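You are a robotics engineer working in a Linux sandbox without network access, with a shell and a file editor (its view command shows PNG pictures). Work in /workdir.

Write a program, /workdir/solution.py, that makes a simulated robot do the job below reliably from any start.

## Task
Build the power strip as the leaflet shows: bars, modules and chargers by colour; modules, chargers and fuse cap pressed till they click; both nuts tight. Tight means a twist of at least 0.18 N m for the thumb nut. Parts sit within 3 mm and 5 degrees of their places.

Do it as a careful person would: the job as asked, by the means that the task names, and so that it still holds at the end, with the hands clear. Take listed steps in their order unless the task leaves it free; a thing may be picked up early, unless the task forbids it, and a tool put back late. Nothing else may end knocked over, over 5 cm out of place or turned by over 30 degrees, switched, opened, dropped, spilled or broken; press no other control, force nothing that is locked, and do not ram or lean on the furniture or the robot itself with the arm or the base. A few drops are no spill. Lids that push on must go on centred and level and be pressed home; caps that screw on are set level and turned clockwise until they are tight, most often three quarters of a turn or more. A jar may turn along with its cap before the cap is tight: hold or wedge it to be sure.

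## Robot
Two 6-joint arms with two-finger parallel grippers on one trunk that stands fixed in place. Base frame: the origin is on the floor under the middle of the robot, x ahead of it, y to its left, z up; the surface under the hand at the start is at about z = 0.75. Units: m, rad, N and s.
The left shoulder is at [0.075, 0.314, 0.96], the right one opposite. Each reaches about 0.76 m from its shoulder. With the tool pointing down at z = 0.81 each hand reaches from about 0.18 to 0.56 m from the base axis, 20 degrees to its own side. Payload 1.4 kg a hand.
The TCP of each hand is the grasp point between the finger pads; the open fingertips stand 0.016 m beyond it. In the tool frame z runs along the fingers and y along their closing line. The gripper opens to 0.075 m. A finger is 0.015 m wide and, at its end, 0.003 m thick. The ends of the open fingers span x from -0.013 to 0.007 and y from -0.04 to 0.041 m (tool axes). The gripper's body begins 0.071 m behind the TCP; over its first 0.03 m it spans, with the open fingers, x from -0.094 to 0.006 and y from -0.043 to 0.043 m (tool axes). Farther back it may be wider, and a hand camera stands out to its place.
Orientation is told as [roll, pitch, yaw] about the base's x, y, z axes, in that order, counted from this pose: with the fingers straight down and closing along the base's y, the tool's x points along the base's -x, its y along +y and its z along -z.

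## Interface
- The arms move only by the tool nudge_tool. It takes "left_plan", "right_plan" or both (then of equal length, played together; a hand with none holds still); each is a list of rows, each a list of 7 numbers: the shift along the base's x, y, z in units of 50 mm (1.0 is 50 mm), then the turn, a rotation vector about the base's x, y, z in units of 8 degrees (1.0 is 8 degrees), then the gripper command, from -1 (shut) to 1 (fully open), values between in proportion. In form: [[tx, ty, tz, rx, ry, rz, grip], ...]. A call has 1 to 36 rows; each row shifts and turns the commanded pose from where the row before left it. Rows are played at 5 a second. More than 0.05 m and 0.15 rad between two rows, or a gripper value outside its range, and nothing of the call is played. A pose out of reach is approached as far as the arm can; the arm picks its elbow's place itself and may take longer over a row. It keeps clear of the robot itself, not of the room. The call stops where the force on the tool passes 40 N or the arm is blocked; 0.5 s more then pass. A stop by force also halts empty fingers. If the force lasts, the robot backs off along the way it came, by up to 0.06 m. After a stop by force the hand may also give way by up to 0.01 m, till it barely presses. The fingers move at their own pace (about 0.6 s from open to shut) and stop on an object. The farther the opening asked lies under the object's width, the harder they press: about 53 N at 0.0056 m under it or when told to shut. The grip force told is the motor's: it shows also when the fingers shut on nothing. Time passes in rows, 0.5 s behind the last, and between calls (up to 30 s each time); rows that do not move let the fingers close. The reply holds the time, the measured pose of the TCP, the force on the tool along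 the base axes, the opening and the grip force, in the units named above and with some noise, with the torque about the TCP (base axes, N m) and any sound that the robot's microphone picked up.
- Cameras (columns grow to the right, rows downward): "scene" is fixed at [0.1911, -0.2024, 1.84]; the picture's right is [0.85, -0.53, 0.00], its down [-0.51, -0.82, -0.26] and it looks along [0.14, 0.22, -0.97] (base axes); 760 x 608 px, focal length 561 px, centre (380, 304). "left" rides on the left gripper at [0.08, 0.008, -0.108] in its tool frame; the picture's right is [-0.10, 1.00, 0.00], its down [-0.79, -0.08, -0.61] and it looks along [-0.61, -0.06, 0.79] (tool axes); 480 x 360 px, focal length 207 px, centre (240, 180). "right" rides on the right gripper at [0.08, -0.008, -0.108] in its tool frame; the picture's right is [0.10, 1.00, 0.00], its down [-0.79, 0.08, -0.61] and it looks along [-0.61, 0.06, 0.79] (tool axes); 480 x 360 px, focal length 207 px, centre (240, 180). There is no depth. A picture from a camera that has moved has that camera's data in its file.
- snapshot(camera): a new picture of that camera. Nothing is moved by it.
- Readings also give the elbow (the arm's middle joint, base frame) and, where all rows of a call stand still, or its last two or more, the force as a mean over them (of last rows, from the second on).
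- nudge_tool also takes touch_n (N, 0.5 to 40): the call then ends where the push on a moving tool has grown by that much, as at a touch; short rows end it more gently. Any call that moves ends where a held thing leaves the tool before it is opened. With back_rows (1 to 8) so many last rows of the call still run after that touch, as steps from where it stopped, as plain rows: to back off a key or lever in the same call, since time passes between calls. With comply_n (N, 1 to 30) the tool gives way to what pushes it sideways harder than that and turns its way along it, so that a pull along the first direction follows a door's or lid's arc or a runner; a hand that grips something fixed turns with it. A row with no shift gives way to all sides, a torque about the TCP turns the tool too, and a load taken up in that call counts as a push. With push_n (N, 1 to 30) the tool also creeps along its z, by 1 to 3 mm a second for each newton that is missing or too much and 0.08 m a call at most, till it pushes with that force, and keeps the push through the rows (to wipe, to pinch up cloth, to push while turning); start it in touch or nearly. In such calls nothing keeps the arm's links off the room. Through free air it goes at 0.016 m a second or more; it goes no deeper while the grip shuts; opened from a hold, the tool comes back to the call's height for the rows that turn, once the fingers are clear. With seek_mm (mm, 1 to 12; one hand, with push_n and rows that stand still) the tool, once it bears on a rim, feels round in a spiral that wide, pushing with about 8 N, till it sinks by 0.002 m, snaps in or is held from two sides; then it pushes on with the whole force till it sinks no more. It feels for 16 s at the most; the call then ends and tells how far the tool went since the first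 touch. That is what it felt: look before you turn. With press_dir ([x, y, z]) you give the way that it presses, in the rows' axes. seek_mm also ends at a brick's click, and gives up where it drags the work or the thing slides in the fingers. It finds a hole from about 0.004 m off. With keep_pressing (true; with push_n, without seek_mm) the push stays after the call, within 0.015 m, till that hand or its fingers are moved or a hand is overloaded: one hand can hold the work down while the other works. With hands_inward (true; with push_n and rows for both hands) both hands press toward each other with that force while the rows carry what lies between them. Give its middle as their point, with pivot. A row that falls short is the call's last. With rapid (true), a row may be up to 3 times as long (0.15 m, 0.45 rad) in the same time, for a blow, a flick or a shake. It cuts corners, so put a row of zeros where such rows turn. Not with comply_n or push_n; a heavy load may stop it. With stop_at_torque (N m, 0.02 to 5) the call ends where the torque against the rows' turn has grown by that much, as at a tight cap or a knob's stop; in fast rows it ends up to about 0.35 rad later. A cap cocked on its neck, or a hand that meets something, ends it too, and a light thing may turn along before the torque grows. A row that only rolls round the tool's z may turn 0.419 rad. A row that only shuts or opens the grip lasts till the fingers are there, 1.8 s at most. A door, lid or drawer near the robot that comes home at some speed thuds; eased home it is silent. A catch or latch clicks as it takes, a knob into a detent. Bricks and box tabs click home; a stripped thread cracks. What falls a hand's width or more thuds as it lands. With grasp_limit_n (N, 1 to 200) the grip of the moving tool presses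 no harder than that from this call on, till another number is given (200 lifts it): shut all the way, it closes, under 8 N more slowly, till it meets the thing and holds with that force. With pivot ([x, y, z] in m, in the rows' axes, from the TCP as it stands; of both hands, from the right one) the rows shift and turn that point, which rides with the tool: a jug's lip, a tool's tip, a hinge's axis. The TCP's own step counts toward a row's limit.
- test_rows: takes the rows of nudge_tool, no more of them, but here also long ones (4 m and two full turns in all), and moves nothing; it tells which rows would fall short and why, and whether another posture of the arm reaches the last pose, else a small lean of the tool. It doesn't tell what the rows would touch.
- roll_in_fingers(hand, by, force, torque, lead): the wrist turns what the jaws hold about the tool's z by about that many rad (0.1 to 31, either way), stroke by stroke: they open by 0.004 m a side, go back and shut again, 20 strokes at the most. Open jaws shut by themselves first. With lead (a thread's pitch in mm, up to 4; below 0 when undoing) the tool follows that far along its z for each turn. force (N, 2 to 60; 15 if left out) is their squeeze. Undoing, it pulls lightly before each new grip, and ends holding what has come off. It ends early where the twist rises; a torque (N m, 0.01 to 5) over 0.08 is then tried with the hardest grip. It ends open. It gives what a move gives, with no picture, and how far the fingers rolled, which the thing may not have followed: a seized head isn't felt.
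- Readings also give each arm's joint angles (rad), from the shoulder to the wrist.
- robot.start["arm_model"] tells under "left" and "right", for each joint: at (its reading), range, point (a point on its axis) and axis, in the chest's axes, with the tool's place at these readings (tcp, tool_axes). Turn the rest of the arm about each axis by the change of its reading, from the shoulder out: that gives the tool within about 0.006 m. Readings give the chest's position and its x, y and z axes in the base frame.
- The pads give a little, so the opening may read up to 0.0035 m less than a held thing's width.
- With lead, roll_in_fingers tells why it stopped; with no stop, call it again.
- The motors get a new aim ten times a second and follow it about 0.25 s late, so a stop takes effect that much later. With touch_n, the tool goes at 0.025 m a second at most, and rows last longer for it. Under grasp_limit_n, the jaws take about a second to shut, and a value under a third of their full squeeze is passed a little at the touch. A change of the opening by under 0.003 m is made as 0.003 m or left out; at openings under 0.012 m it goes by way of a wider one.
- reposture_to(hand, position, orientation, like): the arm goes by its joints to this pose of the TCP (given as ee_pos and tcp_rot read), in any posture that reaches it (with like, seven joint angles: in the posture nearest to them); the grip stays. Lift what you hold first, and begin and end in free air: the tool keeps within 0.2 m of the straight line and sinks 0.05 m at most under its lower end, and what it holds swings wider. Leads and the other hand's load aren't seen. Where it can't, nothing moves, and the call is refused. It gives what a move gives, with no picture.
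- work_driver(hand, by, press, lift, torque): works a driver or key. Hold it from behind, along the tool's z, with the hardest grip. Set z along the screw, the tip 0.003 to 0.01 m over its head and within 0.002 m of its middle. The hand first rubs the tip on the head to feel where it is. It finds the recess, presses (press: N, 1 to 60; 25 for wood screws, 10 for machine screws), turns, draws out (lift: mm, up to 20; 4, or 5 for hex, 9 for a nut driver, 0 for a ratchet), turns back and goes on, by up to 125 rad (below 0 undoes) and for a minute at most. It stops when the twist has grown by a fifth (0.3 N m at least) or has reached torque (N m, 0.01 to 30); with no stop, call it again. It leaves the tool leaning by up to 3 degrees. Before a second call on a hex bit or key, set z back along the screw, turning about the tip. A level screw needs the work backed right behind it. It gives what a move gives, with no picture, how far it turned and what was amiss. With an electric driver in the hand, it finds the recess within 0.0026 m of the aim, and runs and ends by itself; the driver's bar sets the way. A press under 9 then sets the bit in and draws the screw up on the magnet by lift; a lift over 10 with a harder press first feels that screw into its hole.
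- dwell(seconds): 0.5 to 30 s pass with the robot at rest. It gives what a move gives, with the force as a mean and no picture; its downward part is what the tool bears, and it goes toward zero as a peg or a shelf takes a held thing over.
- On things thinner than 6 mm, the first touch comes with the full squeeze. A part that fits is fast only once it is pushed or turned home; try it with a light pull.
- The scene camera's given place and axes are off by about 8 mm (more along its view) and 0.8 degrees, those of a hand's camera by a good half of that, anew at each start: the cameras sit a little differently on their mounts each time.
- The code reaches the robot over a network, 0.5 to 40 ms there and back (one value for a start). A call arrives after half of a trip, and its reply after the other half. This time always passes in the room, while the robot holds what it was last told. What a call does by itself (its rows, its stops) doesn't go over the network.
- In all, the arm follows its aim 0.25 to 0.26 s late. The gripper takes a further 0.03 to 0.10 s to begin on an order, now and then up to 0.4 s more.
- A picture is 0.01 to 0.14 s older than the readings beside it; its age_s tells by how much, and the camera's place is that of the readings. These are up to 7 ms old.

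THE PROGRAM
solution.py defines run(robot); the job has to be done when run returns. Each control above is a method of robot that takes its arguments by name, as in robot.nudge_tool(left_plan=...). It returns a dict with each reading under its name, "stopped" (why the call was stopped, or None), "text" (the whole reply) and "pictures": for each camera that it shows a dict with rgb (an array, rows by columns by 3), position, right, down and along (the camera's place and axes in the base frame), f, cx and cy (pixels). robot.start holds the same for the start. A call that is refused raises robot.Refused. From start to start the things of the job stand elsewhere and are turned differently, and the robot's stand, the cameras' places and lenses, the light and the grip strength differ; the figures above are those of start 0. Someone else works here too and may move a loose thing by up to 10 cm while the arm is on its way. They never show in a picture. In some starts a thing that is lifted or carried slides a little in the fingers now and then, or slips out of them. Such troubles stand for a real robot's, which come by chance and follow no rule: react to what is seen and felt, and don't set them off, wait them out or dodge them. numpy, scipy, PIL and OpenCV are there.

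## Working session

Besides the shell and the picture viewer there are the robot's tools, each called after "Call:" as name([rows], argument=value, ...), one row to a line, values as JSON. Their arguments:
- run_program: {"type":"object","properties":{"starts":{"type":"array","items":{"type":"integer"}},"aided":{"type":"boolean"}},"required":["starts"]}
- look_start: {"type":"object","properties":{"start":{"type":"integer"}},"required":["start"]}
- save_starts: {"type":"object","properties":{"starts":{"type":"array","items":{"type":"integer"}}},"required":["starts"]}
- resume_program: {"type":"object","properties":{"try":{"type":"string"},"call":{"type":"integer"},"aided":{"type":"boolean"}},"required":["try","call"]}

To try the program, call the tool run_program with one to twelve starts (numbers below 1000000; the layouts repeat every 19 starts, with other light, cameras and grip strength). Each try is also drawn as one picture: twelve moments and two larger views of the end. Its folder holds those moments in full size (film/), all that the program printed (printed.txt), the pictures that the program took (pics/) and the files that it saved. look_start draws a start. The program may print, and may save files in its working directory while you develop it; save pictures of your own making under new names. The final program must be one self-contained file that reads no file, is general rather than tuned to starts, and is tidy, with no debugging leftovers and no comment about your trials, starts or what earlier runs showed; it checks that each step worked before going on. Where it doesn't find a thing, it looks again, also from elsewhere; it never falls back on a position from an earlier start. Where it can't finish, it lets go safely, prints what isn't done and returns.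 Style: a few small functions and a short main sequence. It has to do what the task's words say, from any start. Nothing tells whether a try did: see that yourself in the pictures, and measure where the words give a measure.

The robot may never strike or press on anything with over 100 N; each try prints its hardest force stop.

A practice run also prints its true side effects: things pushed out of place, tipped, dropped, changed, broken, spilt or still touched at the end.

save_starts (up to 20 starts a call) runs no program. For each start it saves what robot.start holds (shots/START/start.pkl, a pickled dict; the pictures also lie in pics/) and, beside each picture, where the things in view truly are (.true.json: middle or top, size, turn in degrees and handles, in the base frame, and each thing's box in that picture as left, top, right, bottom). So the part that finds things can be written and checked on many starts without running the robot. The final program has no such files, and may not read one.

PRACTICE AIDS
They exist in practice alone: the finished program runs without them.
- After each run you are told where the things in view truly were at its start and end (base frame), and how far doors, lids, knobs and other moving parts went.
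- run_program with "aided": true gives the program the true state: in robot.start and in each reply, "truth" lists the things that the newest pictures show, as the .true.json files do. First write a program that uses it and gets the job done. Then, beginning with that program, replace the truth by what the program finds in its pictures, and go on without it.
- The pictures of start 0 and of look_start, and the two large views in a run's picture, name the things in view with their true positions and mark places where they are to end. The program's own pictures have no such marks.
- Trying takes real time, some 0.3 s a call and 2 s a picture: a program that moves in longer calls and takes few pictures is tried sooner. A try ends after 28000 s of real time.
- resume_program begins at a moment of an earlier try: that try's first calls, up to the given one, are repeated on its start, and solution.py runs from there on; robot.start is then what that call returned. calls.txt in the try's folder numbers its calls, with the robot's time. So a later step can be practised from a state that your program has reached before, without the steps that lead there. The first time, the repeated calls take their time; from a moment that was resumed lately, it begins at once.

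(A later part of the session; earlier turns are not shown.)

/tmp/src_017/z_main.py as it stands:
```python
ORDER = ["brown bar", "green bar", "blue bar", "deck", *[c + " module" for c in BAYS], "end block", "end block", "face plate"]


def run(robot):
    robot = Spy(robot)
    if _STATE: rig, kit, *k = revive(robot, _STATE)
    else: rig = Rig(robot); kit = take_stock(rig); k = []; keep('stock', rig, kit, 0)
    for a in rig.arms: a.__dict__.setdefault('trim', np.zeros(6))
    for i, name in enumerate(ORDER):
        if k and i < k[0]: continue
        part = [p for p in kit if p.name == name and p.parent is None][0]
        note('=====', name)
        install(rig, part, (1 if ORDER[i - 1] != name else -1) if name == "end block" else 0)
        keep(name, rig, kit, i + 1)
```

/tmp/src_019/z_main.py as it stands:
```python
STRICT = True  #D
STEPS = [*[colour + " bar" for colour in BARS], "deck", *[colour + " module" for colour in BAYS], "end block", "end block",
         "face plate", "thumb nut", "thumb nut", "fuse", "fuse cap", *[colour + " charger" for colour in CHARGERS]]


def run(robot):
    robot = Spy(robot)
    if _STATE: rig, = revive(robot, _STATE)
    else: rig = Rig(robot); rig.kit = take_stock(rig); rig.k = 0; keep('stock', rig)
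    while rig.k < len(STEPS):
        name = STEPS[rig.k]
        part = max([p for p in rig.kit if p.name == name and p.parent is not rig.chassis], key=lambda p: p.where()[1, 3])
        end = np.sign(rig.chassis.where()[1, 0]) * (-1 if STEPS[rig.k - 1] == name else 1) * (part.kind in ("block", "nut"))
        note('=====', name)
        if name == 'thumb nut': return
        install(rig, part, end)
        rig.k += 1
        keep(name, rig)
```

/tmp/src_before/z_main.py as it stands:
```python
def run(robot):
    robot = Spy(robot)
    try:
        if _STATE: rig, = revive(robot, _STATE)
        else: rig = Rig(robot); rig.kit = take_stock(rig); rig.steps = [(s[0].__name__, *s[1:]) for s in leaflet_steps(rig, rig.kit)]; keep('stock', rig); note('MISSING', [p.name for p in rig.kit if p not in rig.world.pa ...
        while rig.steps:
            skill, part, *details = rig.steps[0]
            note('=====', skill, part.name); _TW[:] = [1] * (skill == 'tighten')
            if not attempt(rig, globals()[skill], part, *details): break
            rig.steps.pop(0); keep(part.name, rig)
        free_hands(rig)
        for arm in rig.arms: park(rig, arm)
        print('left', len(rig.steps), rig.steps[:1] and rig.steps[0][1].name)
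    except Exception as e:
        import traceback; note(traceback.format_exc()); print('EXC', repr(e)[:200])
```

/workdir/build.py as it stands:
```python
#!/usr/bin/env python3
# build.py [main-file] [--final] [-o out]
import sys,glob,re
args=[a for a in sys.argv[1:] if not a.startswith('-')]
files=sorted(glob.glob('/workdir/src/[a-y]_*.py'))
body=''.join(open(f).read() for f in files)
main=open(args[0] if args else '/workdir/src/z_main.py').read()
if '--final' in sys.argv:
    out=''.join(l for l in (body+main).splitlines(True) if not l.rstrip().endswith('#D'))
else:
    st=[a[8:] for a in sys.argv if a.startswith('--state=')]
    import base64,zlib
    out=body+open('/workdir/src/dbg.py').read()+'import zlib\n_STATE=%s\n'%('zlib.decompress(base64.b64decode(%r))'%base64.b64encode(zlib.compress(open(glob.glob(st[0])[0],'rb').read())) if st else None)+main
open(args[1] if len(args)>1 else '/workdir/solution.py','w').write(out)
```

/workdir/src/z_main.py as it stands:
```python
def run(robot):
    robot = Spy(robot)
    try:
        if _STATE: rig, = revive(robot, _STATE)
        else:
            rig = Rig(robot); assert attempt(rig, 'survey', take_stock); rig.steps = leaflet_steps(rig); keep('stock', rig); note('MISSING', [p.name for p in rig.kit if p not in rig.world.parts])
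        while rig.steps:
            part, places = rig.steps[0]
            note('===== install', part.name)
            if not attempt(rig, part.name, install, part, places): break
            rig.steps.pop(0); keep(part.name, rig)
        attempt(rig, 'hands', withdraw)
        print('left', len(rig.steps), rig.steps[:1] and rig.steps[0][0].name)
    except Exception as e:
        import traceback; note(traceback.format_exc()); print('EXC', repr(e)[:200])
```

```bash
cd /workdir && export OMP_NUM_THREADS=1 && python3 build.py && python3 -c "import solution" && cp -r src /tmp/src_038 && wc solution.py
```

```text
 1861 12524 95991 solution.py
```

Call:
run_program(starts=[116,117,119,121,124,125,127,129,131,132], aided=true)

```text
start 116: the program ran to its end; ended at 1919 s after 1426 calls; force stops 0; side effects: none; picture: runs/038_start116/film.png
truly, at the start (base frame, m): strip chassis middle [0.388, -0.029, 0.784], turned -87.0 degrees; brown bus bar middle [0.496, 0.162, 0.761], turned -87.0 degrees; green bus bar middle [0.529, 0.164, 0.761], turned -87.0 degrees; blue bus bar middle [0.463, 0.16, 0.761], turned -87.0 degrees; module deck middle [0.541, -0.195, 0.766], turned -94.0 degrees; face plate middle [0.253, -0.08, 0.764], turned -82.0 degrees; end block middle [0.358, -0.256, 0.761], turned -93.0 degrees; end block middle [0.331, -0.453, 0.76], turned 4.0 degrees; cartridge fuse middle [0.398, 0.307, 0.769], turned -87.0 degrees; fuse module middle [0.246, 0.267, 0.766], turned -74.0 degrees; lamp module middle [0.314, 0.272, 0.765], turned -81.0 degrees; white socket module middle [0.227, 0.366, 0.764], turned 22.0 degrees; red socket module middle [0.399, 0.227, 0.764], turned -87.0 degrees; blue socket module middle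 [0.248, 0.178, 0.764], turned 59.0 degrees; usb module middle [0.414, 0.467, 0.764], turned 73.0 degrees; thumb nut middle [0.296, -0.369, 0.758], turned -33.0 degrees
truly, at the end (base frame, m): strip chassis middle [0.388, -0.028, 0.784], turned -87.0 degrees; module deck middle [0.388, -0.029, 0.782], turned -87.0 degrees; face plate middle [0.388, -0.029, 0.805], turned -87.0 degrees; end block middle [0.379, 0.143, 0.793], turned -86.0 degrees; end block middle [0.395, -0.201, 0.793], turned 93.0 degrees; fuse module middle [0.382, 0.096, 0.799], turned -87.0 degrees; lamp module middle [0.384, 0.046, 0.799], turned -87.0 degrees; white socket module middle [0.387, -0.004, 0.797], turned -87.0 degrees; red socket module middle [0.389, -0.054, 0.797], turned 93.0 degrees; blue socket module middle [0.392, -0.104, 0.797], turned -87.0 degrees; usb module middle [0.394, -0.154, 0.797], turned -87.0 degrees; thumb nut middle [0.396, -0.2, 0.815], turned -1.0 degrees; thumb nut middle [0.379, 0.143, 0.815], turned -124.0 degrees; fuse cap middle [0.382, 0.096, 0.823], turned -5.0 degrees; white test charger middle [0.387, -0.003, 0.825], turned 93.0 degrees; red test charger middle [0.389, -0.054, 0.825], turned -85.0 degrees
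red module: the arm was stopped
white charger: it does not go in
left 0 []

start 117: the program ran to its end; ended at 1785 s after 1255 calls; force stops 0; side effects: none; picture: runs/038_start117/film.png
truly, at the start (base frame, m): strip chassis middle [0.438, 0.021, 0.784], turned -87.0 degrees; brown bus bar middle [0.546, 0.212, 0.761], turned -87.0 degrees; green bus bar middle [0.61, 0.211, 0.751], turned -87.0 degrees; blue bus bar middle [0.513, 0.21, 0.761], turned -87.0 degrees; module deck middle [0.567, -0.182, 0.766], turned -87.0 degrees; face plate middle [0.303, 0.011, 0.764], turned -85.0 degrees; end block middle [0.323, -0.413, 0.76], turned -152.0 degrees; end block middle [0.485, -0.289, 0.76], turned -168.0 degrees; cartridge fuse middle [0.448, 0.357, 0.769], turned -87.0 degrees; fuse module middle [0.372, 0.393, 0.766], turned -97.0 degrees; lamp module middle [0.371, 0.267, 0.765], turned -87.0 degrees; white socket module middle [0.275, 0.397, 0.764], turned 56.0 degrees; red socket module middle [0.443, 0.289, 0.764], turned -91.0 degrees; blue socket module middle [0.3, 0.26, 0.764], turned -51.0 degrees; usb module middle [0.449, 0.505, 0.764], turned 151.0 degrees; thumb nut middle [0.349, -0.251, 0.758], turned 94.0 degrees
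truly, at the end (base frame, m): strip chassis middle [0.438, 0.021, 0.784], turned -87.0 degrees; module deck middle [0.438, 0.022, 0.782], turned -87.0 degrees; face plate middle [0.438, 0.021, 0.805], turned -87.0 degrees; end block middle [0.448, -0.151, 0.793], turned -87.0 degrees; end block middle [0.428, 0.194, 0.793], turned 94.0 degrees; fuse module middle [0.432, 0.147, 0.799], turned -87.0 degrees; lamp module middle [0.434, 0.097, 0.799], turned -87.0 degrees; white socket module middle [0.437, 0.047, 0.797], turned -87.0 degrees; red socket module middle [0.44, -0.003, 0.797], turned -87.0 degrees; blue socket module middle [0.442, -0.053, 0.797], turned -87.0 degrees; usb module middle [0.445, -0.103, 0.797], turned 93.0 degrees; thumb nut middle [0.429, 0.193, 0.815], turned 114.0 degrees; thumb nut middle [0.447, -0.15, 0.815], turned 161.0 degrees; fuse cap middle [0.432, 0.147, 0.823], turned 56.0 degrees; white test charger middle [0.437, 0.047, 0.826], turned -87.0 degrees; red test charger middle [0.44, -0.003, 0.825], turned -86.0 degrees
left 0 []

start 119: the program ran to its end; ended at 1781 s after 1256 calls; force stops 0; side effects: none; picture: runs/038_start119/film.png
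truly, at the start (base frame, m): strip chassis middle [0.538, -0.079, 0.784], turned -87.0 degrees; brown bus bar middle [0.646, 0.112, 0.761], turned -87.0 degrees; green bus bar middle [0.679, 0.114, 0.761], turned -87.0 degrees; blue bus bar middle [0.613, 0.11, 0.761], turned -87.0 degrees; module deck middle [0.673, -0.247, 0.766], turned -88.0 degrees; face plate middle [0.423, -0.085, 0.764], turned -87.0 degrees; end block middle [0.402, -0.357, 0.76], turned -92.0 degrees; end block middle [0.398, -0.433, 0.76], turned 42.0 degrees; cartridge fuse middle [0.548, 0.257, 0.769], turned -87.0 degrees; fuse module middle [0.496, 0.29, 0.766], turned -111.0 degrees; lamp module middle [0.473, 0.183, 0.765], turned -71.0 degrees; white socket module middle [0.397, 0.285, 0.764], turned 43.0 degrees; red socket module middle [0.547, 0.161, 0.764], turned 5.0 degrees; blue socket module middle [0.397, 0.194, 0.764], turned -111.0 degrees; usb module middle [0.4, 0.363, 0.764], turned -99.0 degrees; thumb nut middle [0.663, -0.521, 0.758], turned 106.0 degrees
truly, at the end (base frame, m): strip chassis middle [0.536, -0.078, 0.784], turned -86.0 degrees; brown bus bar middle [0.517, -0.081, 0.767], turned -86.0 degrees; module deck middle [0.536, -0.078, 0.782], turned -86.0 degrees; face plate middle [0.536, -0.078, 0.805], turned 94.0 degrees; end block middle [0.525, 0.093, 0.793], turned -86.0 degrees; end block middle [0.546, -0.249, 0.793], turned -87.0 degrees; fuse module middle [0.529, 0.047, 0.8], turned -86.0 degrees; lamp module middle [0.531, -0.003, 0.799], turned -87.0 degrees; white socket module middle [0.535, -0.053, 0.797], turned 94.0 degrees; red socket module middle [0.538, -0.103, 0.797], turned 93.0 degrees; blue socket module middle [0.541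, -0.153, 0.797], turned -87.0 degrees; usb module middle [0.544, -0.202, 0.797], turned -86.0 degrees; thumb nut middle [0.525, 0.094, 0.815], turned 136.0 degrees; thumb nut middle [0.547, -0.25, 0.815], turned 98.0 degrees; fuse cap middle [0.529, 0.047, 0.824], turned 161.0 degrees; white test charger middle [0.535, -0.053, 0.826], turned -85.0 degrees
green bar: the hand cannot get there
deck: the chassis is not where it was
left 0 []

start 121: the program ran to its end; ended at 1008 s after 685 calls; force stops 0; side effects: none; picture: runs/038_start121/film.png
truly, at the start (base frame, m): strip chassis middle [0.329, 0.059, 0.784], turned 95.0 degrees; brown bus bar middle [0.446, 0.262, 0.761], turned -87.0 degrees; green bus bar middle [0.508, 0.271, 0.751], turned -84.0 degrees; blue bus bar middle [0.413, 0.26, 0.761], turned -87.0 degrees; module deck middle [0.468, -0.128, 0.766], turned -90.0 degrees; face plate middle [0.205, 0.063, 0.764], turned -84.0 degrees; end block middle [0.411, -0.397, 0.76], turned 22.0 degrees; end block middle [0.33, -0.439, 0.76], turned -177.0 degrees; cartridge fuse middle [0.348, 0.407, 0.769], turned -87.0 degrees; fuse module middle [0.279, 0.428, 0.766], turned -88.0 degrees; lamp module middle [0.287, 0.339, 0.765], turned -89.0 degrees; white socket module middle [0.184, 0.451, 0.764], turned -32.0 degrees; red socket module middle [0.35, 0.302, 0.764], turned 4.0 degrees; blue socket module middle [0.189, 0.339, 0.764], turned -72.0 degrees; usb module middle [0.416, 0.461, 0.764], turned -100.0 degrees; thumb nut middle [0.381, -0.219, 0.758], turned -110.0 degrees
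truly, at the end (base frame, m): strip chassis middle [0.329, 0.059, 0.784], turned 95.0 degrees; module deck middle [0.329, 0.059, 0.782], turned 95.0 degrees; face plate middle [0.205, 0.063, 0.764], turned -84.0 degrees; end block middle [0.315, 0.23, 0.793], turned 95.0 degrees; end block middle [0.343, -0.113, 0.793], turned -86.0 degrees; cartridge fuse middle [0.348, 0.407, 0.769], turned -87.0 degrees; fuse module middle [0.339, -0.066, 0.799], turned 95.0 degrees; lamp module middle [0.335, -0.016, 0.799], turned -86.0 degrees; white socket module middle [0.331, 0.034, 0.797], turned -86.0 degrees; red socket module middle [0.327, 0.084, 0.797], turned -85.0 degrees; blue socket module middle [0.323, 0.134, 0.797], turned 94.0 degrees; usb module middle [0.319, 0.184, 0.797], turned -86.0 degrees; thumb nut middle [0.381, -0.219, 0.758], turned -110.0 degrees; thumb nut middle [0.203, -0.232, 0.758], turned -19.0 degrees; fuse cap middle [0.277, 0.525, 0.762], turned 22.0 degrees; white test charger middle [0.263, -0.407, 0.761], turned -64.0 degrees
blue module: it is not where it was
grey module: it is not where it was
face plate: it is not where it was
face plate: it is not where it was
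face plate: it is not where it was
face plate: it is not where it was
face plate: it is not where it was
face plate: it is not where it was
left 8 face plate

start 124: the program ran to its end; ended at 1834 s after 1285 calls; force stops 1, the hardest at 40 N; side effects: none; picture: runs/038_start124/film.png
truly, at the start (base frame, m): strip chassis middle [0.488, 0.121, 0.784], turned -87.0 degrees; brown bus bar middle [0.596, 0.312, 0.761], turned -87.0 degrees; green bus bar middle [0.678, 0.267, 0.759], turned -99.0 degrees; blue bus bar middle [0.563, 0.31, 0.761], turned -87.0 degrees; module deck middle [0.622, -0.085, 0.766], turned -90.0 degrees; face plate middle [0.372, 0.109, 0.764], turned -86.0 degrees; end block middle [0.389, -0.133, 0.76], turned -92.0 degrees; end block middle [0.39, -0.351, 0.76], turned -104.0 degrees; cartridge fuse middle [0.498, 0.457, 0.769], turned -87.0 degrees; fuse module middle [0.435, 0.49, 0.766], turned -44.0 degrees; lamp module middle [0.412, 0.399, 0.765], turned -67.0 degrees; white socket module middle [0.337, 0.458, 0.764], turned -25.0 degrees; red socket module middle [0.51, 0.398, 0.764], turned 1.0 degrees; blue socket module middle [0.341, 0.384, 0.764], turned -90.0 degrees; usb module middle [0.331, 0.593, 0.764], turned -124.0 degrees; thumb nut middle [0.463, -0.107, 0.758], turned -19.0 degrees
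truly, at the end (base frame, m): strip chassis middle [0.488, 0.121, 0.784], turned -87.0 degrees; module deck middle [0.488, 0.12, 0.782], turned -87.0 degrees; face plate middle [0.488, 0.12, 0.805], turned -87.0 degrees; end block middle [0.479, 0.293, 0.793], turned -87.0 degrees; end block middle [0.497, -0.051, 0.793], turned -87.0 degrees; fuse module middle [0.481, 0.245, 0.799], turned -87.0 degrees; lamp module middle [0.484, 0.195, 0.799], turned -87.0 degrees; white socket module middle [0.486, 0.145, 0.797], turned -87.0 degrees; red socket module middle [0.489, 0.095, 0.797], turned -87.0 degrees; blue socket module middle [0.492, 0.045, 0.797], turned 93.0 degrees; usb module middle [0.494, -0.004, 0.797], turned 93.0 degrees; thumb nut middle [0.479, 0.293, 0.815], turned 40.0 degrees; thumb nut middle [0.497, -0.051, 0.815], turned -65.0 degrees; fuse cap middle [0.481, 0.245, 0.823], turned -143.0 degrees; white test charger middle [0.486, 0.146, 0.826], turned -86.0 degrees; red test charger middle [0.489, 0.096, 0.825], turned 93.0 degrees
blue charger: the arm was stopped
left 0 []

start 125: the program ran to its end; ended at 1729 s after 1203 calls; force stops 0; side effects: none; picture: runs/038_start125/film.png
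truly, at the start (base frame, m): strip chassis middle [0.488, -0.029, 0.784], turned -87.0 degrees; brown bus bar middle [0.68, 0.112, 0.759], turned -88.0 degrees; green bus bar middle [0.629, 0.165, 0.761], turned -80.0 degrees; blue bus bar middle [0.563, 0.16, 0.761], turned -87.0 degrees; module deck middle [0.616, -0.274, 0.766], turned -84.0 degrees; face plate middle [0.347, -0.028, 0.764], turned -84.0 degrees; end block middle [0.368, -0.294, 0.76], turned -134.0 degrees; end block middle [0.424, -0.548, 0.76], turned -125.0 degrees; cartridge fuse middle [0.498, 0.307, 0.769], turned -87.0 degrees; fuse module middle [0.436, 0.329, 0.766], turned -80.0 degrees; lamp module middle [0.403, 0.233, 0.765], turned -87.0 degrees; white socket module middle [0.337, 0.323, 0.764], turned -88.0 degrees; red socket module middle [0.487, 0.21, 0.764], turned -87.0 degrees; blue socket module middle [0.34, 0.212, 0.764], turned -82.0 degrees; usb module middle [0.503, 0.438, 0.764], turned -11.0 degrees; thumb nut middle [0.526, -0.317, 0.758], turned -160.0 degrees
truly, at the end (base frame, m): strip chassis middle [0.487, -0.029, 0.784], turned -87.0 degrees; brown bus bar middle [0.468, -0.031, 0.767], turned -87.0 degrees; module deck middle [0.487, -0.028, 0.782], turned -87.0 degrees; face plate middle [0.487, -0.028, 0.805], turned -87.0 degrees; end block middle [0.477, 0.143, 0.793], turned -87.0 degrees; end block middle [0.496, -0.201, 0.793], turned -89.0 degrees; fuse module middle [0.48, 0.096, 0.799], turned -87.0 degrees; lamp module middle [0.483, 0.046, 0.799], turned -87.0 degrees; white socket module middle [0.485, -0.004, 0.797], turned -87.0 degrees; red socket module middle [0.488, -0.053, 0.797], turned -87.0 degrees; blue socket module middle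 [0.49, -0.103, 0.797], turned -87.0 degrees; usb module middle [0.493, -0.153, 0.797], turned -87.0 degrees; thumb nut middle [0.496, -0.201, 0.815], turned -170.0 degrees; thumb nut middle [0.478, 0.143, 0.815], turned -121.0 degrees; fuse cap middle [0.48, 0.096, 0.823], turned -174.0 degrees; white test charger middle [0.485, -0.004, 0.825], turned -86.0 degrees
red module: it lies another way round
left 0 []

start 127: the program ran to its end; ended at 1810 s after 1341 calls; force stops 0; side effects: none; picture: runs/038_start127/film.png
truly, at the start (base frame, m): strip chassis middle [0.388, -0.029, 0.784], turned -87.0 degrees; brown bus bar middle [0.496, 0.162, 0.761], turned -87.0 degrees; green bus bar middle [0.585, 0.119, 0.759], turned -95.0 degrees; blue bus bar middle [0.463, 0.16, 0.761], turned -87.0 degrees; module deck middle [0.512, -0.228, 0.766], turned -89.0 degrees; face plate middle [0.28, -0.027, 0.764], turned -88.0 degrees; end block middle [0.274, -0.348, 0.76], turned 143.0 degrees; end block middle [0.329, -0.432, 0.76], turned -175.0 degrees; fuse module middle [0.317, 0.34, 0.766], turned -91.0 degrees; lamp module middle [0.324, 0.236, 0.765], turned -77.0 degrees; white socket module middle [0.223, 0.295, 0.764], turned -21.0 degrees; red socket module middle [0.402, 0.222, 0.764], turned -94.0 degrees; blue socket module middle [0.25, 0.225, 0.764], turned -78.0 degrees; usb module middle [0.253, 0.395, 0.764], turned -174.0 degrees; thumb nut middle [0.427, -0.391, 0.758], turned -132.0 degrees; thumb nut middle [0.281, -0.463, 0.758], turned -134.0 degrees
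truly, at the end (base frame, m): strip chassis middle [0.388, -0.028, 0.784], turned -87.0 degrees; brown bus bar middle [0.369, -0.031, 0.767], turned -87.0 degrees; module deck middle [0.388, -0.029, 0.782], turned -87.0 degrees; face plate middle [0.388, -0.029, 0.805], turned -87.0 degrees; end block middle [0.378, 0.143, 0.793], turned 93.0 degrees; end block middle [0.397, -0.2, 0.793], turned -87.0 degrees; fuse module middle [0.382, 0.096, 0.799], turned -87.0 degrees; lamp module middle [0.384, 0.046, 0.799], turned -87.0 degrees; white socket module middle [0.387, -0.004, 0.797], turned -87.0 degrees; red socket module middle [0.39, -0.054, 0.797], turned -87.0 degrees; blue socket module middle [0.393, -0.104, 0.797], turned -87.0 degrees; usb module middle [0.395, -0.154, 0.797], turned 93.0 degrees; thumb nut middle [0.378, 0.143, 0.815], turned -89.0 degrees; thumb nut middle [0.397, -0.2, 0.815], turned -81.0 degrees; fuse cap middle [0.382, 0.096, 0.823], turned 171.0 degrees; white test charger middle [0.387, -0.005, 0.825], turned -88.0 degrees
left 0 []

start 129: the program ran to its end; ended at 2717 s after 3014 calls; force stops 0; side effects: none; picture: runs/038_start129/film.png
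truly, at the start (base frame, m): strip chassis middle [0.382, 0.035, 0.784], turned -85.0 degrees; brown bus bar middle [0.496, 0.212, 0.761], turned -87.0 degrees; green bus bar middle [0.54, 0.209, 0.761], turned -94.0 degrees; blue bus bar middle [0.463, 0.21, 0.761], turned -87.0 degrees; module deck middle [0.522, -0.147, 0.766], turned -93.0 degrees; face plate middle [0.273, 0.015, 0.764], turned -87.0 degrees; end block middle [0.29, -0.279, 0.76], turned 171.0 degrees; end block middle [0.287, -0.4, 0.76], turned -129.0 degrees; cartridge fuse middle [0.398, 0.357, 0.769], turned -87.0 degrees; fuse module middle [0.332, 0.348, 0.766], turned -84.0 degrees; lamp module middle [0.343, 0.279, 0.765], turned -82.0 degrees; white socket module middle [0.237, 0.353, 0.764], turned 129.0 degrees; red socket module middle [0.407, 0.298, 0.764], turned -95.0 degrees; blue socket module middle [0.249, 0.25, 0.764], turned -110.0 degrees; usb module middle [0.425, 0.44, 0.764], turned -12.0 degrees; thumb nut middle [0.407, -0.448, 0.758], turned -169.0 degrees
truly, at the end (base frame, m): strip chassis middle [0.382, 0.038, 0.784], turned -85.0 degrees; brown bus bar middle [0.363, 0.036, 0.767], turned -85.0 degrees; module deck middle [0.381, 0.039, 0.782], turned -85.0 degrees; face plate middle [0.381, 0.039, 0.805], turned -85.0 degrees; end block middle [0.367, 0.21, 0.793], turned -85.0 degrees; end block middle [0.395, -0.133, 0.793], turned -85.0 degrees; fuse module middle [0.371, 0.164, 0.799], turned -85.0 degrees; lamp module middle [0.375, 0.114, 0.799], turned -85.0 degrees; white socket module middle [0.379, 0.064, 0.797], turned 95.0 degrees; red socket module middle [0.383, 0.014, 0.797], turned 95.0 degrees; blue socket module middle [0.387,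 -0.036, 0.797], turned 94.0 degrees; usb module middle [0.391, -0.085, 0.797], turned -85.0 degrees; thumb nut middle [0.396, -0.133, 0.815], turned -156.0 degrees; thumb nut middle [0.368, 0.21, 0.815], turned 12.0 degrees; fuse cap middle [0.371, 0.164, 0.823], turned -93.0 degrees; white test charger middle [0.379, 0.064, 0.826], turned 95.0 degrees
green bar: it does not go in
green bar: it does not go in
green bar: it does not go in
green bar: it does not go in
green bar: it does not go in
red module: it is not where it was
left 0 []

start 131: the program ran to its end; ended at 823 s after 670 calls; force stops 0; side effects: none; picture: runs/038_start131/film.png
truly, at the start (base frame, m): strip chassis middle [0.388, -0.079, 0.784], turned -87.0 degrees; brown bus bar middle [0.496, 0.112, 0.761], turned -87.0 degrees; green bus bar middle [0.559, 0.079, 0.759], turned -94.0 degrees; blue bus bar middle [0.463, 0.11, 0.761], turned -87.0 degrees; module deck middle [0.516, -0.287, 0.766], turned -87.0 degrees; face plate middle [0.249, -0.086, 0.764], turned -84.0 degrees; end block middle [0.28, -0.406, 0.76], turned 104.0 degrees; end block middle [0.276, -0.544, 0.76], turned -1.0 degrees; cartridge fuse middle [0.398, 0.257, 0.769], turned -87.0 degrees; fuse module middle [0.44, 0.312, 0.766], turned 102.0 degrees; lamp module middle [0.328, 0.182, 0.765], turned -77.0 degrees; white socket module middle [0.224, 0.311, 0.764], turned 91.0 degrees; red socket module middle [0.395, 0.176, 0.764], turned -84.0 degrees; blue socket module middle [0.253, 0.187, 0.764], turned -97.0 degrees; usb module middle [0.25, 0.382, 0.764], turned 140.0 degrees; thumb nut middle [0.72, -0.216, 0.758], turned 177.0 degrees
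truly, at the end (base frame, m): strip chassis middle [0.388, -0.079, 0.784], turned -87.0 degrees; brown bus bar middle [0.369, -0.08, 0.767], turned -87.0 degrees; module deck middle [0.388, -0.079, 0.782], turned -87.0 degrees; face plate middle [0.388, -0.08, 0.805], turned -87.0 degrees; end block middle [0.397, -0.251, 0.793], turned 94.0 degrees; lamp module middle [0.384, -0.004, 0.799], turned -87.0 degrees; white socket module middle [0.387, -0.054, 0.797], turned 93.0 degrees; red socket module middle [0.389, -0.104, 0.797], turned -87.0 degrees; blue socket module middle [0.392, -0.154, 0.797], turned -87.0 degrees; usb module middle [0.394, -0.204, 0.797], turned -87.0 degrees; thumb nut middle [0.72, -0.216, 0.758], turned 177.0 degrees; thumb nut middle [0.453, -0.557, 0.758], turned 150.0 degrees; white test charger middle [0.309, -0.481, 0.761], turned -26.0 degrees; red test charger middle [0.419, -0.332, 0.761], turned -40.0 degrees; blue test charger middle [0.37, -0.415, 0.784], turned -87.0 degrees
thumb nut: no hand can bring it to its place
thumb nut: no hand can bring it to its place
thumb nut: no hand can bring it to its place
thumb nut: no hand can bring it to its place
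thumb nut: no hand can bring it to its place
thumb nut: no hand can bring it to its place
left 7 thumb nut

start 132: the program ran to its end; ended at 213 s after 139 calls; force stops 0; side effects: none; picture: runs/038_start132/film.png
truly, at the start (base frame, m): strip chassis middle [0.538, -0.029, 0.784], turned -87.0 degrees; brown bus bar middle [0.646, 0.162, 0.761], turned -87.0 degrees; green bus bar middle [0.711, 0.187, 0.759], turned -82.0 degrees; blue bus bar middle [0.613, 0.16, 0.761], turned -87.0 degrees; module deck middle [0.665, -0.227, 0.766], turned -93.0 degrees; face plate middle [0.414, -0.07, 0.764], turned -86.0 degrees; end block middle [0.399, -0.334, 0.76], turned -16.0 degrees; end block middle [0.407, -0.458, 0.76], turned 21.0 degrees; cartridge fuse middle [0.548, 0.307, 0.769], turned -87.0 degrees; fuse module middle [0.51, 0.358, 0.766], turned -109.0 degrees; lamp module middle [0.401, 0.243, 0.765], turned -86.0 degrees; white socket module middle [0.372, 0.32, 0.764], turned 121.0 degrees; red socket module middle [0.537, 0.217, 0.764], turned -2.0 degrees; blue socket module middle [0.377, 0.168, 0.764], turned -150.0 degrees; usb module middle [0.518, 0.463, 0.764], turned -156.0 degrees; thumb nut middle [0.574, -0.327, 0.758], turned -77.0 degrees
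truly, at the end (base frame, m): strip chassis middle [0.538, -0.029, 0.784], turned -87.0 degrees; brown bus bar middle [0.518, -0.031, 0.767], turned -87.0 degrees; green bus bar middle [0.722, 0.19, 0.751], turned -86.0 degrees; blue bus bar middle [0.613, 0.16, 0.761], turned -87.0 degrees; module deck middle [0.665, -0.227, 0.766], turned -93.0 degrees; face plate middle [0.414, -0.07, 0.764], turned -86.0 degrees; end block middle [0.399, -0.334, 0.76], turned -16.0 degrees; end block middle [0.407, -0.458, 0.76], turned 21.0 degrees; fuse module middle [0.51, 0.358, 0.766], turned -109.0 degrees; lamp module middle [0.401, 0.243, 0.765], turned -86.0 degrees; white socket module middle [0.372, 0.32, 0.764], turned 121.0 degrees; red socket module middle [0.537, 0.217, 0.764], turned -2.0 degrees; blue socket module middle [0.377, 0.168, 0.764], turned -150.0 degrees; usb module middle [0.518, 0.463, 0.764], turned -156.0 degrees; thumb nut middle [0.574, -0.327, 0.758], turned -77.0 degrees; thumb nut middle [0.49, -0.253, 0.758], turned -94.0 degrees
green bar: the fingers did not close on it
green bar: it is not where it was
green bar: no hand can bring it to its place
green bar: no hand can bring it to its place
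green bar: no hand can bring it to its place
green bar: no hand can bring it to its place
left 19 green bar
```

```bash
cd /workdir; ./sm 038; ls -la runs/038_start*/shots.pkl
```

```text
== 116 L2 #1426: broBA greBA:h1 bluBA DE blaMO:s22 greMO:s22 whiMO:s22 redMO {#396 6 (left hand): the held thing left the tool; the commanded pose is now the } <<red module the arm was stopped>>:s22 bluMO:s22 greMO:s22 endBL endBL facPL thuNU:h1:24/-0.04 thuNU:24/-0.05 FU fusCA:s22 whiCH:NOSNAP:h4:NOSNAP {#1216 4 (right hand): the arm was blocked; the commanded pose is now the measured}:h3:NOSNAP:h6:NOSNAP <<white charger it does not go in>>:s22 redCH:h2:s22 bluCH:s22
== 117 L3 #1255: broBA greBA:h1 bluBA DE blaMO:s22 greMO:s22 whiMO:s22 redMO:s22 bluMO:s22 greMO:s22 endBL endBL facPL thuNU:23/-0.1 thuNU:24/0.01 FU:h1 fusCA:s22 whiCH:h2:s22 redCH:s22 bluCH:h1:s22
== 119 L5 #1256: broBA greBA <<green bar the hand cannot get there>> bluBA DE <<deck the chassis is not where it was>> blaMO:s14 greMO:s22 whiMO:s22 redMO:s22 bluMO:s22 greMO:s22 endBL endBL facPL thuNU:24/-0.18 thuNU:23/-0.04 FU:h1 fusCA {#1130 heard: pop}:h1:s22 whiCH:s22 redCH:s22 bluCH:s22
== 121 L7 #685: broBA greBA bluBA DE greMO:h1:s29 bluMO <<blue module it is not where it was>>:s22:[ 2.7 0.7 2.2 0.9 -2.1 -0.7] redMO:s22 whiMO:s14 greMO <<grey module it is not where it was>>:s22:[ 3.3 0.2 0.6 0.7 -0.7 -0.5] blaMO:s22 endBL endBL facPL <<face plate it is not where it was>> <<face plate it is not where it was>> <<face plate it is not where it was>> <<face plate it is not where it was>> <<face plate it is not where it was>> <<face plate it is not where it was>>
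== 124 L10 #1285: broBA:h2 greBA bluBA DE blaMO:s22 greMO:s22 whiMO:h1:s22 redMO:s22 bluMO:s22 greMO:s22 endBL endBL facPL thuNU:23/-0.2 thuNU:23/-0.08 FU fusCA:s22 whiCH:h2:s22:[ 2.6 -0.1 -0.7 1.8 -1. -0.3] redCH:h1:s22 bluCH {#1223 7 (right hand): the force on the tool passed its limit at 40 N (the reading} <<blue charger the arm was stopped>>:s22
== 125 L11 #1203: broBA greBA bluBA DE blaMO:h1:s22 greMO:s22 whiMO:s22 redMO <<red module it lies another way round>>:s22 bluMO:s22 greMO:s22 endBL endBL facPL thuNU:h1:23/-0.08 thuNU:23/-0.12 FU fusCA:h1:s14 whiCH:s22 redCH:s22 bluCH:s22
== 127 L13 #1341: broBA:h1 greBA:h3 bluBA DE blaMO:s22 greMO:s14 whiMO:s22 redMO:s22 bluMO:h1:s22 greMO:s22 endBL:h1 endBL facPL:h1 thuNU:24/0.0 thuNU:24/0.11 FU:h1 fusCA:h4:s14 whiCH:s22 redCH:h1:s22 bluCH:s22
== 129 L15 #3014: broBA greBA <<green bar it does not go in>> <<green bar it does not go in>> <<green bar it does not go in>> <<green bar it does not go in>> <<green bar it does not go in>>:h2:[-0.8 -1.9 -3.6 -1.7 -0.2 -0. ] bluBA DE blaMO:s22 greMO:s22 whiMO:h1:s14 redMO <<red module it is not where it was>>:s14 bluMO:s14 greMO:s14 endBL endBL facPL:[-0.8 -0.6 3.3 -0.8 0.5 0. ] thuNU:24/-0.05 thuNU:h1:23/0.0 FU fusCA:h2:s14 whiCH:h1:s22 redCH:h2:s22 bluCH:s22
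== 131 L17 #670: broBA:h1 greBA bluBA DE blaMO:s22 greMO:s22 whiMO:h1:s22 redMO:s22 bluMO:s22 greMO:s29 endBL endBL facPL:h1 thuNU <<thumb nut no hand can bring it to its place>> <<thumb nut no hand can bring it to its place>> <<thumb nut no hand can bring it to its place>> <<thumb nut no hand can bring it to its place>> <<thumb nut no hand can bring it to its place>> <<thumb nut no hand can bring it to its place>>
== 132 L18 #139: broBA greBA <<green bar the fingers did not close on it>> <<green bar it is not where it was>> <<green bar no hand can bring it to its place>> <<green bar no hand can bring it to its place>> <<green bar no hand can bring it to its place>> <<green bar no hand can bring it to its place>>
-rw-r--r-- 1 agent agent 347337608 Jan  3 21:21 runs/038_start116/shots.pkl
-rw-r--r-- 1 agent agent 298813299 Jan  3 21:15 runs/038_start117/shots.pkl
-rw-r--r-- 1 agent agent 283376349 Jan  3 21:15 runs/038_start119/shots.pkl
-rw-r--r-- 1 agent agent 198315688 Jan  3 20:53 runs/038_start121/shots.pkl
-rw-r--r-- 1 agent agent 324218824 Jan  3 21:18 runs/038_start124/shots.pkl
-rw-r--r-- 1 agent agent 282855608 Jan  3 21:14 runs/038_start125/shots.pkl
-rw-r--r-- 1 agent agent 338906178 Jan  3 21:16 runs/038_start127/shots.pkl
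-rw-r--r-- 1 agent agent 957872955 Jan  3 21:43 runs/038_start129/shots.pkl
-rw-r--r-- 1 agent agent 191358369 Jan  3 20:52 runs/038_start131/shots.pkl
-rw-r--r-- 1 agent agent  40544006 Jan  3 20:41 runs/038_start132/shots.pkl
```

```bash
cd /workdir && ./st 038_start132 'install green bar' 36 'route|KEEP' 220; cat sh.py | head -40
```

```text
===== install green bar
way green bar 24.8181 [(0, 4271, 3)] 4 2
#113 169.6 r 14 at [260.5 -480.7 948.7] lag [-1.6 0.2 1.3] F [1.4 -0.4 -0.3] w 20.0
#114 172.2 l 10 at [679.3 246.7 812.7] lag [0.2 0.8 -1.4] F [0.6 0.1 0.3] w 28.1
#115 shot 60 left
see left green bar 474 0.71 False [-1.4 -0.7 0.5 -0.5 -0.1 0.5]
see left blue bar 320 0.88 False [0.3 1.8 -0.4 0.5 -0.1 -0.2]
#116 173.5 l 3 at [690.4 248.9 799.9] lag [1.5 2.3 -3.1] F [-2.5 -0.5 -0.1] w 17.2 felt [12.7 1.8 16.9 0.4 -3.7 0. ]
 miss [1.2 -2.9 5.5 -0.1 -0.5 -0. ]
#117 174.4 l 2 at [689.9 250.5 795.8] lag [-0.9 1.2 -4.4] F [-1.5 -1. -0.7] w 17.2 felt [13.3 6.8 17.9 0.9 -3.7 1.1]
 miss [0.6 -1.3 1.4 -0.1 -0.2 0.1]
#118 175.3 l 2 at [689.5 252.5 795.3] lag [-1.3 0.2 -4.2] F [1.6 0.4 -0.4] w 17.2
 miss [0.3 0.7 1. -0. -0.1 0.1]
#119 shot 61 left
see left green bar 447 0.73 False [-0.6 -1.7 0.1 -0.3 -0. 0.1]
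see left blue bar 345 0.74 False [0.4 1.3 -1.3 0.2 -0.1 -0.1]
#120 176.9 l 4 at [700.1 252.8 775.3] lag [-0.5 0.9 -4.6] F [-2.7 -0.5 -0.2] w 17.2 felt [17.2 3.6 21.5 0.8 -5.2 0.5]
 miss [-0. -0.9 1.7 0.1 -0.3 -0. ]
#121 178.1 l 2 {G: 200} at [700.2 252.5 775.6] lag [-0.7 1.2 -4.8] F [-2.9 -0.2 0.4] w 8.5 felt [15.6 1.2 18. 0.7 -4.4 -0. ]
#122 179.5 l 2 at [706.3 254.3 773. ] lag [-2.4 0.7 -7.7] F [-1.7 1.1 0. ] w 8.1 felt [11.2 -8.7 17.2 -0.6 -3.1 -1.4]
 miss [3.4 0.2 4.7 -0.3 -0.4 0. ]
#123 180.5 l 2 at [705.3 254.7 771. ] lag [-3.5 -1. -4.3] F [5.9 -0.3 -0.9] w 8.0 felt [-25.5 0.7 -17.6 -0.6 6.9 0.6]
 miss [2.5 0.7 2.7 -0. -0.6 -0.1]
#124 181.4 l 2 at [704.8 254.8 769.6] lag [-7.9 0.3 -11.5] F [-0.6 0.9 2.8] w 8.0 felt [-5.4 -6.1 -8.5 -0.8 1.3 -0.8]
 miss [1.9 0.7 1.3 -0.1 -0.6 0.1]
#125 shot 62 left
see left green bar 233 0.3 True [0. 0. 0. 0. 0. 0.]
 TRUE green bar est [716.1 188. 759. ] 97.9 true {[0.721, 0.19, 0.751], 'yaw': -86.0, 'tilt': 90}
#126 182.5 l 2 {G: 6} at [703.1 254.9 768.9] lag [-6.3 0.2 -10.7] F [-0.2 0.2 1.6] w 0.0
TROUBLE green bar the fingers did not close on it
#127 183.6 l 2 {G: 200} at [702.6 255.3 769.2] lag [-5.8 -0.1 -11. ] F [-1.9 0.1 1.3] w 6.0 felt [10.8 -0.5 12. -0.1 -2.9 -0.6]
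#128 185.1 l 5 at [678.2 253.6 803.2] lag [-0.4 -1.3 2. ] F [0.1 -0.2 -0.6] w 6.0
way green bar 27.9779 [(0, 2689, 3)] 4 2
#129 192.3 l 28 at [682.4 216.5 809. ] lag [0. 1. -3.8] F [1.7 -0.1 0.1] w 28.0 felt [-9.5 -1.9 -4.5 0.2 2.1 -0.9]
#130 shot 63 left
see left green bar 451 0.2 False [0. 0. 0. 0. 0. 0.]
#!/usr/bin/env python3
# sh.py run idx... [-s scale] [-c x0,y0,x1,y1] [-f (fit first)] [-n (no overlay)]
from lib import *
import sys,argparse,glob
ap=argparse.ArgumentParser(); ap.add_argument('run'); ap.add_argument('idx',nargs='+',type=int); ap.add_argument('-s',type=float,default=2); ap.add_argument('-c',default='0,0,480,360'); ap.add_argument('-f',action='store_true'); ap.add_argument('-n',action='store_true'); ap.add_argument('-k',type=int,default=2)
a=ap.parse_args(); S=sol(); S.note=lambda *x:print(*[(y/S.doubt(1,1)) if isinstance(y,np.ndarray) and y.shape==(6,) else y for y in x])
run=glob.glob('runs/'+a.run+'*')[0][5:]
sh=shots(run); x0,y0,x1,y1=map(int,a.c.split(',')); ims=[]
for i in a.idx:
    d=sh[i]; w,arm,v=world_of(S,d,run)
    if a.f:
        class R: world=w; view=staticmethod(lambda arm:v); chassis=w.parts[0]
        S.look(R,arm)
    im=cv2.warpAffine(d['pic']['rgb'],np.float32([[a.s,0,-x0*a.s],[0,a.s,-y0*a.s]]),(int((x1-x0)*a.s),int((y1-y0)*a.s)),flags=cv2.INTER_CUBIC)
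    C=arm.where()@arm.mount
    for p in [] if a.n else w.parts:
        L=S.inv(C)@p.where(); e=S.visible_edges(v,p.shape,L,w.scene(C,p))
        if not len(e.points): continue
        o,wt,_=e.offsets(L,1.5)
        for u,ok in zip((v.pixels(S.apply(L,e.points))-[x0,y0])*a.s,(wt>0)&(abs(o)<.9)): cv2.circle(im,tuple(np.round(u*8).astype(int)),5,(0,255,255) if ok else (255,0,255),-1,cv2.LINE_AA,3)
    cv2.putText(im,'%d #%d'%(i%len(sh),d['call']),(4,14),0,.5,(255,255,0))
    ims.append(im)
save('a.png',montage(ims,min(a.k,len(ims))))
```

```bash
cd /workdir && export OMP_NUM_THREADS=1 && python3 sh.py 038_start132 60 61 62 -s 1.6 -k 2
```

```text
(no output)
```

View /workdir/v/a.png

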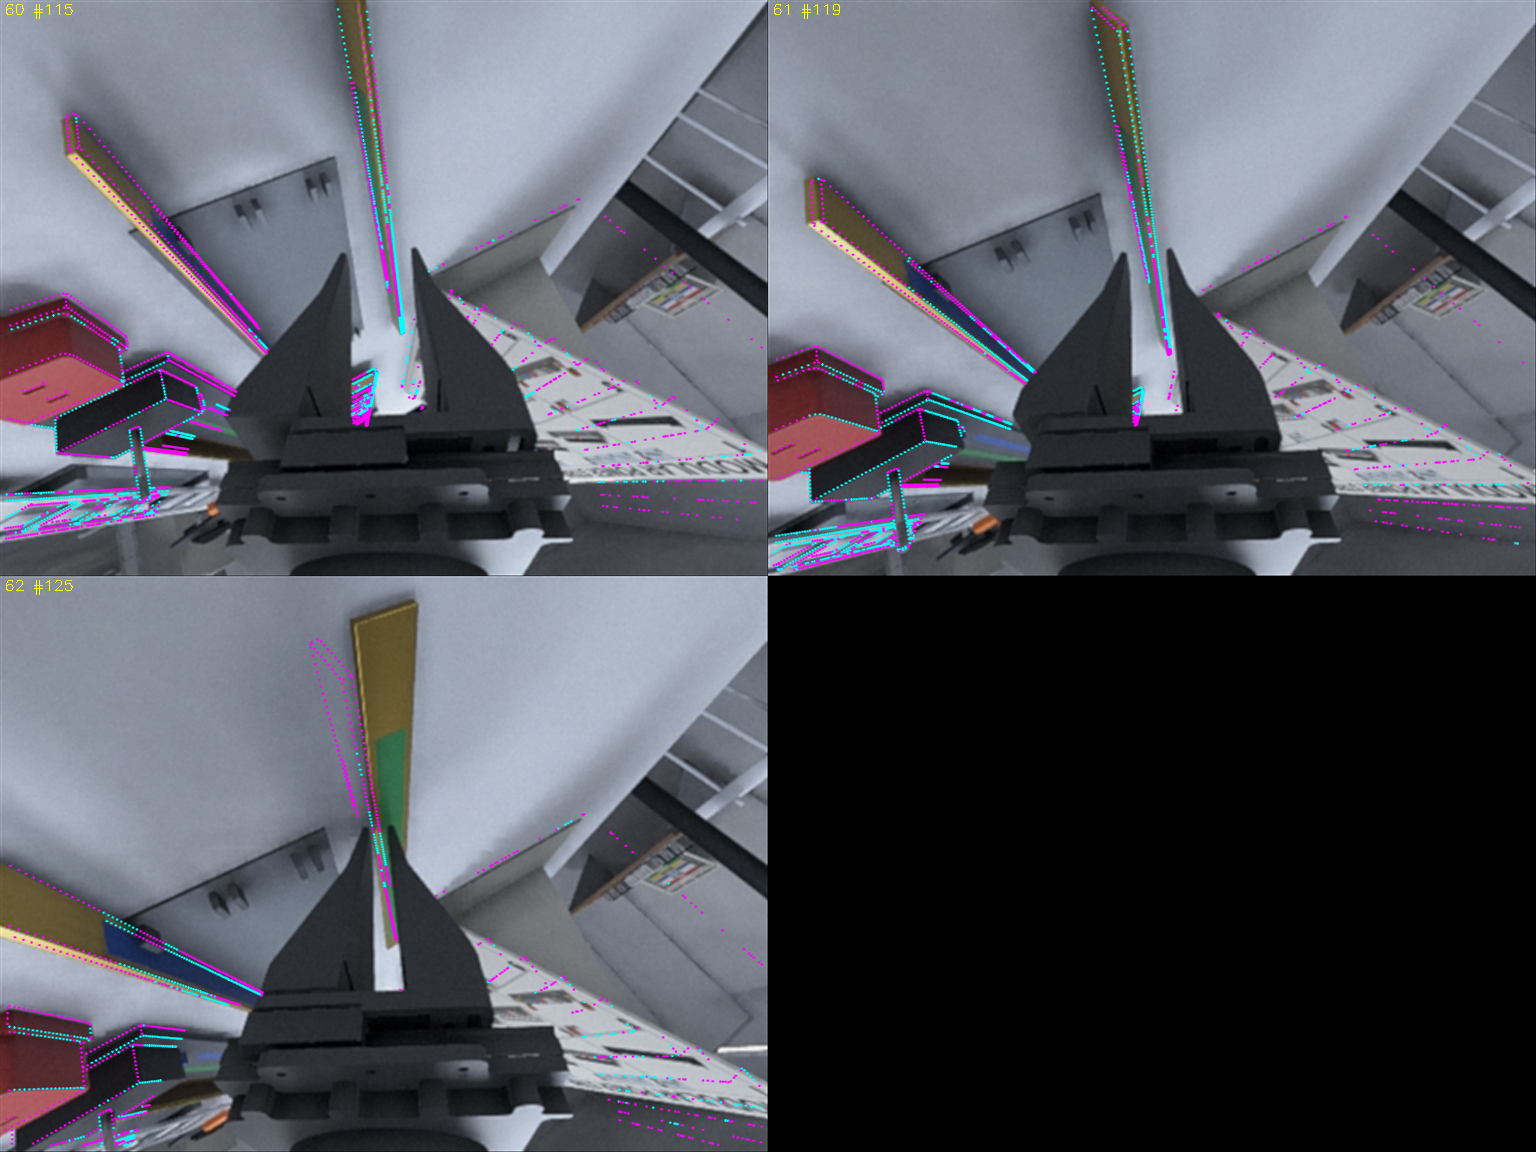

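```bash
cd /workdir && export OMP_NUM_THREADS=1 && cat t37.py; ls runs/038_start131/ | tail -12; ./st 038_start121 'install face plate' 30 'route|KEEP' 220
```

```text
from lib import *
import sys,glob
S=sol(); globals().update({k:v for k,v in S.__dict__.items() if not k.startswith('__')})
np.set_printoptions(precision=3,suppress=True)
def state(f):
    class R: start=None; Refused=Exception
    return S.revive(R,open(glob.glob(f)[0],'rb').read())[0]
if __name__=='__main__':
  rig=state('runs/034_start81/state_224_trouble.pkl'); w=rig.world
  part=[p for p in w.parts if p.name=='deck'][0]
  print(part.where(), rig.chassis.where())
  G=Grasps(part); h=part.where()@G.taken; g=rig.chassis.where()@seats(part)[0]@G.held
  R=Relief(w,[part])
  for a in w.arms:
    c0=reach_costs(a,h,.015); c1=reach_costs(a,g,.045)
    print(a.name,np.isfinite(c0).sum(),np.isfinite(c1).sum(),np.isfinite(c0+c1).sum(), a.error[6:12]/DEG, a.error[:3]*1e3)
    for i in np.flatnonzero(np.isfinite(c0))[::12]:
        print(i,G.widths[i],c0[i],c1[i],crowd_costs(R,h[[i]],G.widths[[i]]),crowd_costs(R,g[[i]],G.widths[[i]]),(a.joints_for(h[i])/DEG).round(),(a.joints_for(g[i])/DEG).round())
state_471_blue_module.pkl
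state_48_stock.pkl
state_509_over_green_module.pkl
state_535_green_module.pkl
state_549_over_end_block.pkl
state_577_end_block.pkl
state_592_over_end_block.pkl
state_61_over_brown_bar.pkl
state_620_end_block.pkl
state_633_over_face_plate.pkl
state_668_face_plate.pkl
state_668_trouble.pkl
===== install face plate
way face plate 76.0509 [(1, 696, 5), (0, 141, 1)] 2 5
#622 804.7 l 21 at [259.3 479.6 950.6] lag [-7.4 -0.3 -0.6] F [0.3 0.3 0. ] w 19.5
#623 809.1 r 19 at [208.1 64.9 810.8] lag [-1.3 1.1 -2.3] F [-1.4 -2. 0.2] w 33.5 felt [11.3 12.2 2.9 3. -2.3 -0.3]
#624 shot 311 right
see right face plate 500 0.38 False [0. 0. 0. 0. 0. 0.]
TROUBLE face plate it is not where it was
#625 811.9 r 10 at [326.2 -76. 931. ] lag [2.6 -1.3 1.3] F [-0.3 -0.2 -0.9] w 33.5
#626 shot 312 right
#627 817.0 r 22 at [261.3 -479.3 949.2] lag [-1.6 -1.7 -0.2] F [0.2 0.9 0.4] w 33.5
#628 822.4 l 24 at [307.1 84.1 931.7] lag [-4.8 -2.2 -3. ] F [-0.9 0.8 -0.4] w 19.5 felt [10.7 -2.8 3.2 -1.9 -2.8 0.6]
#629 shot 313 left
#630 825.2 l 11 at [278.1 252.7 936.7] lag [-6.5 1.3 -2.3] F [1.4 -0.5 0.2] w 19.5
#631 shot 314 left
#632 830.9 l 25 at [464.8 52.4 940.6] lag [-6.8 -0.6 -3.4] F [-3. 1.9 -1.1] w 19.5 felt [26.2 -11.4 10.1 -3.8 -6.1 0.9]
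#633 shot 315 left
discover face plate [0.2, 0.14, 0.14, 0.13, 0.13]
discover face plate [0.17, 0.13, 0.12, 0.12, 0.12]
see left face plate 500 0.94 False [-0.3 0.7 0.4 0. 0. 0.3]
see left face plate 500 0.95 False [-0.2 -0.4 -0.4 0. 0.1 0. ]
see right face plate 230 0.99 False [0.6 -0.5 -1.1 0.1 -0. 0.1]
guess face plate [205. 65. 762.] [0. 0. 1.] 0.9638
see left face plate 500 0.75 False [-0.6 0.7 0.3 -0. -0.4 -0. ]
see left face plate 500 0.88 False [0.1 -0.4 -0.4 0. -0. -0. ]
see right face plate 150 0.88 False [-0.3 -0.6 -0.2 0. -0. 0.1]
guess face plate [200. 115. 762.] [0. 0. 1.] 0.8378
see right face plate 500 0.18 False [0. 0. 0. 0. 0. 0.]
see left face plate 500 0.33 False [0. 0. 0. 0. 0. 0.]
guess face plate [282.5 47.5 762. ] [0. 0. 1.] 0.2567
see left face plate 209 0.32 False [0. 0. 0. 0. 0. 0.]
```

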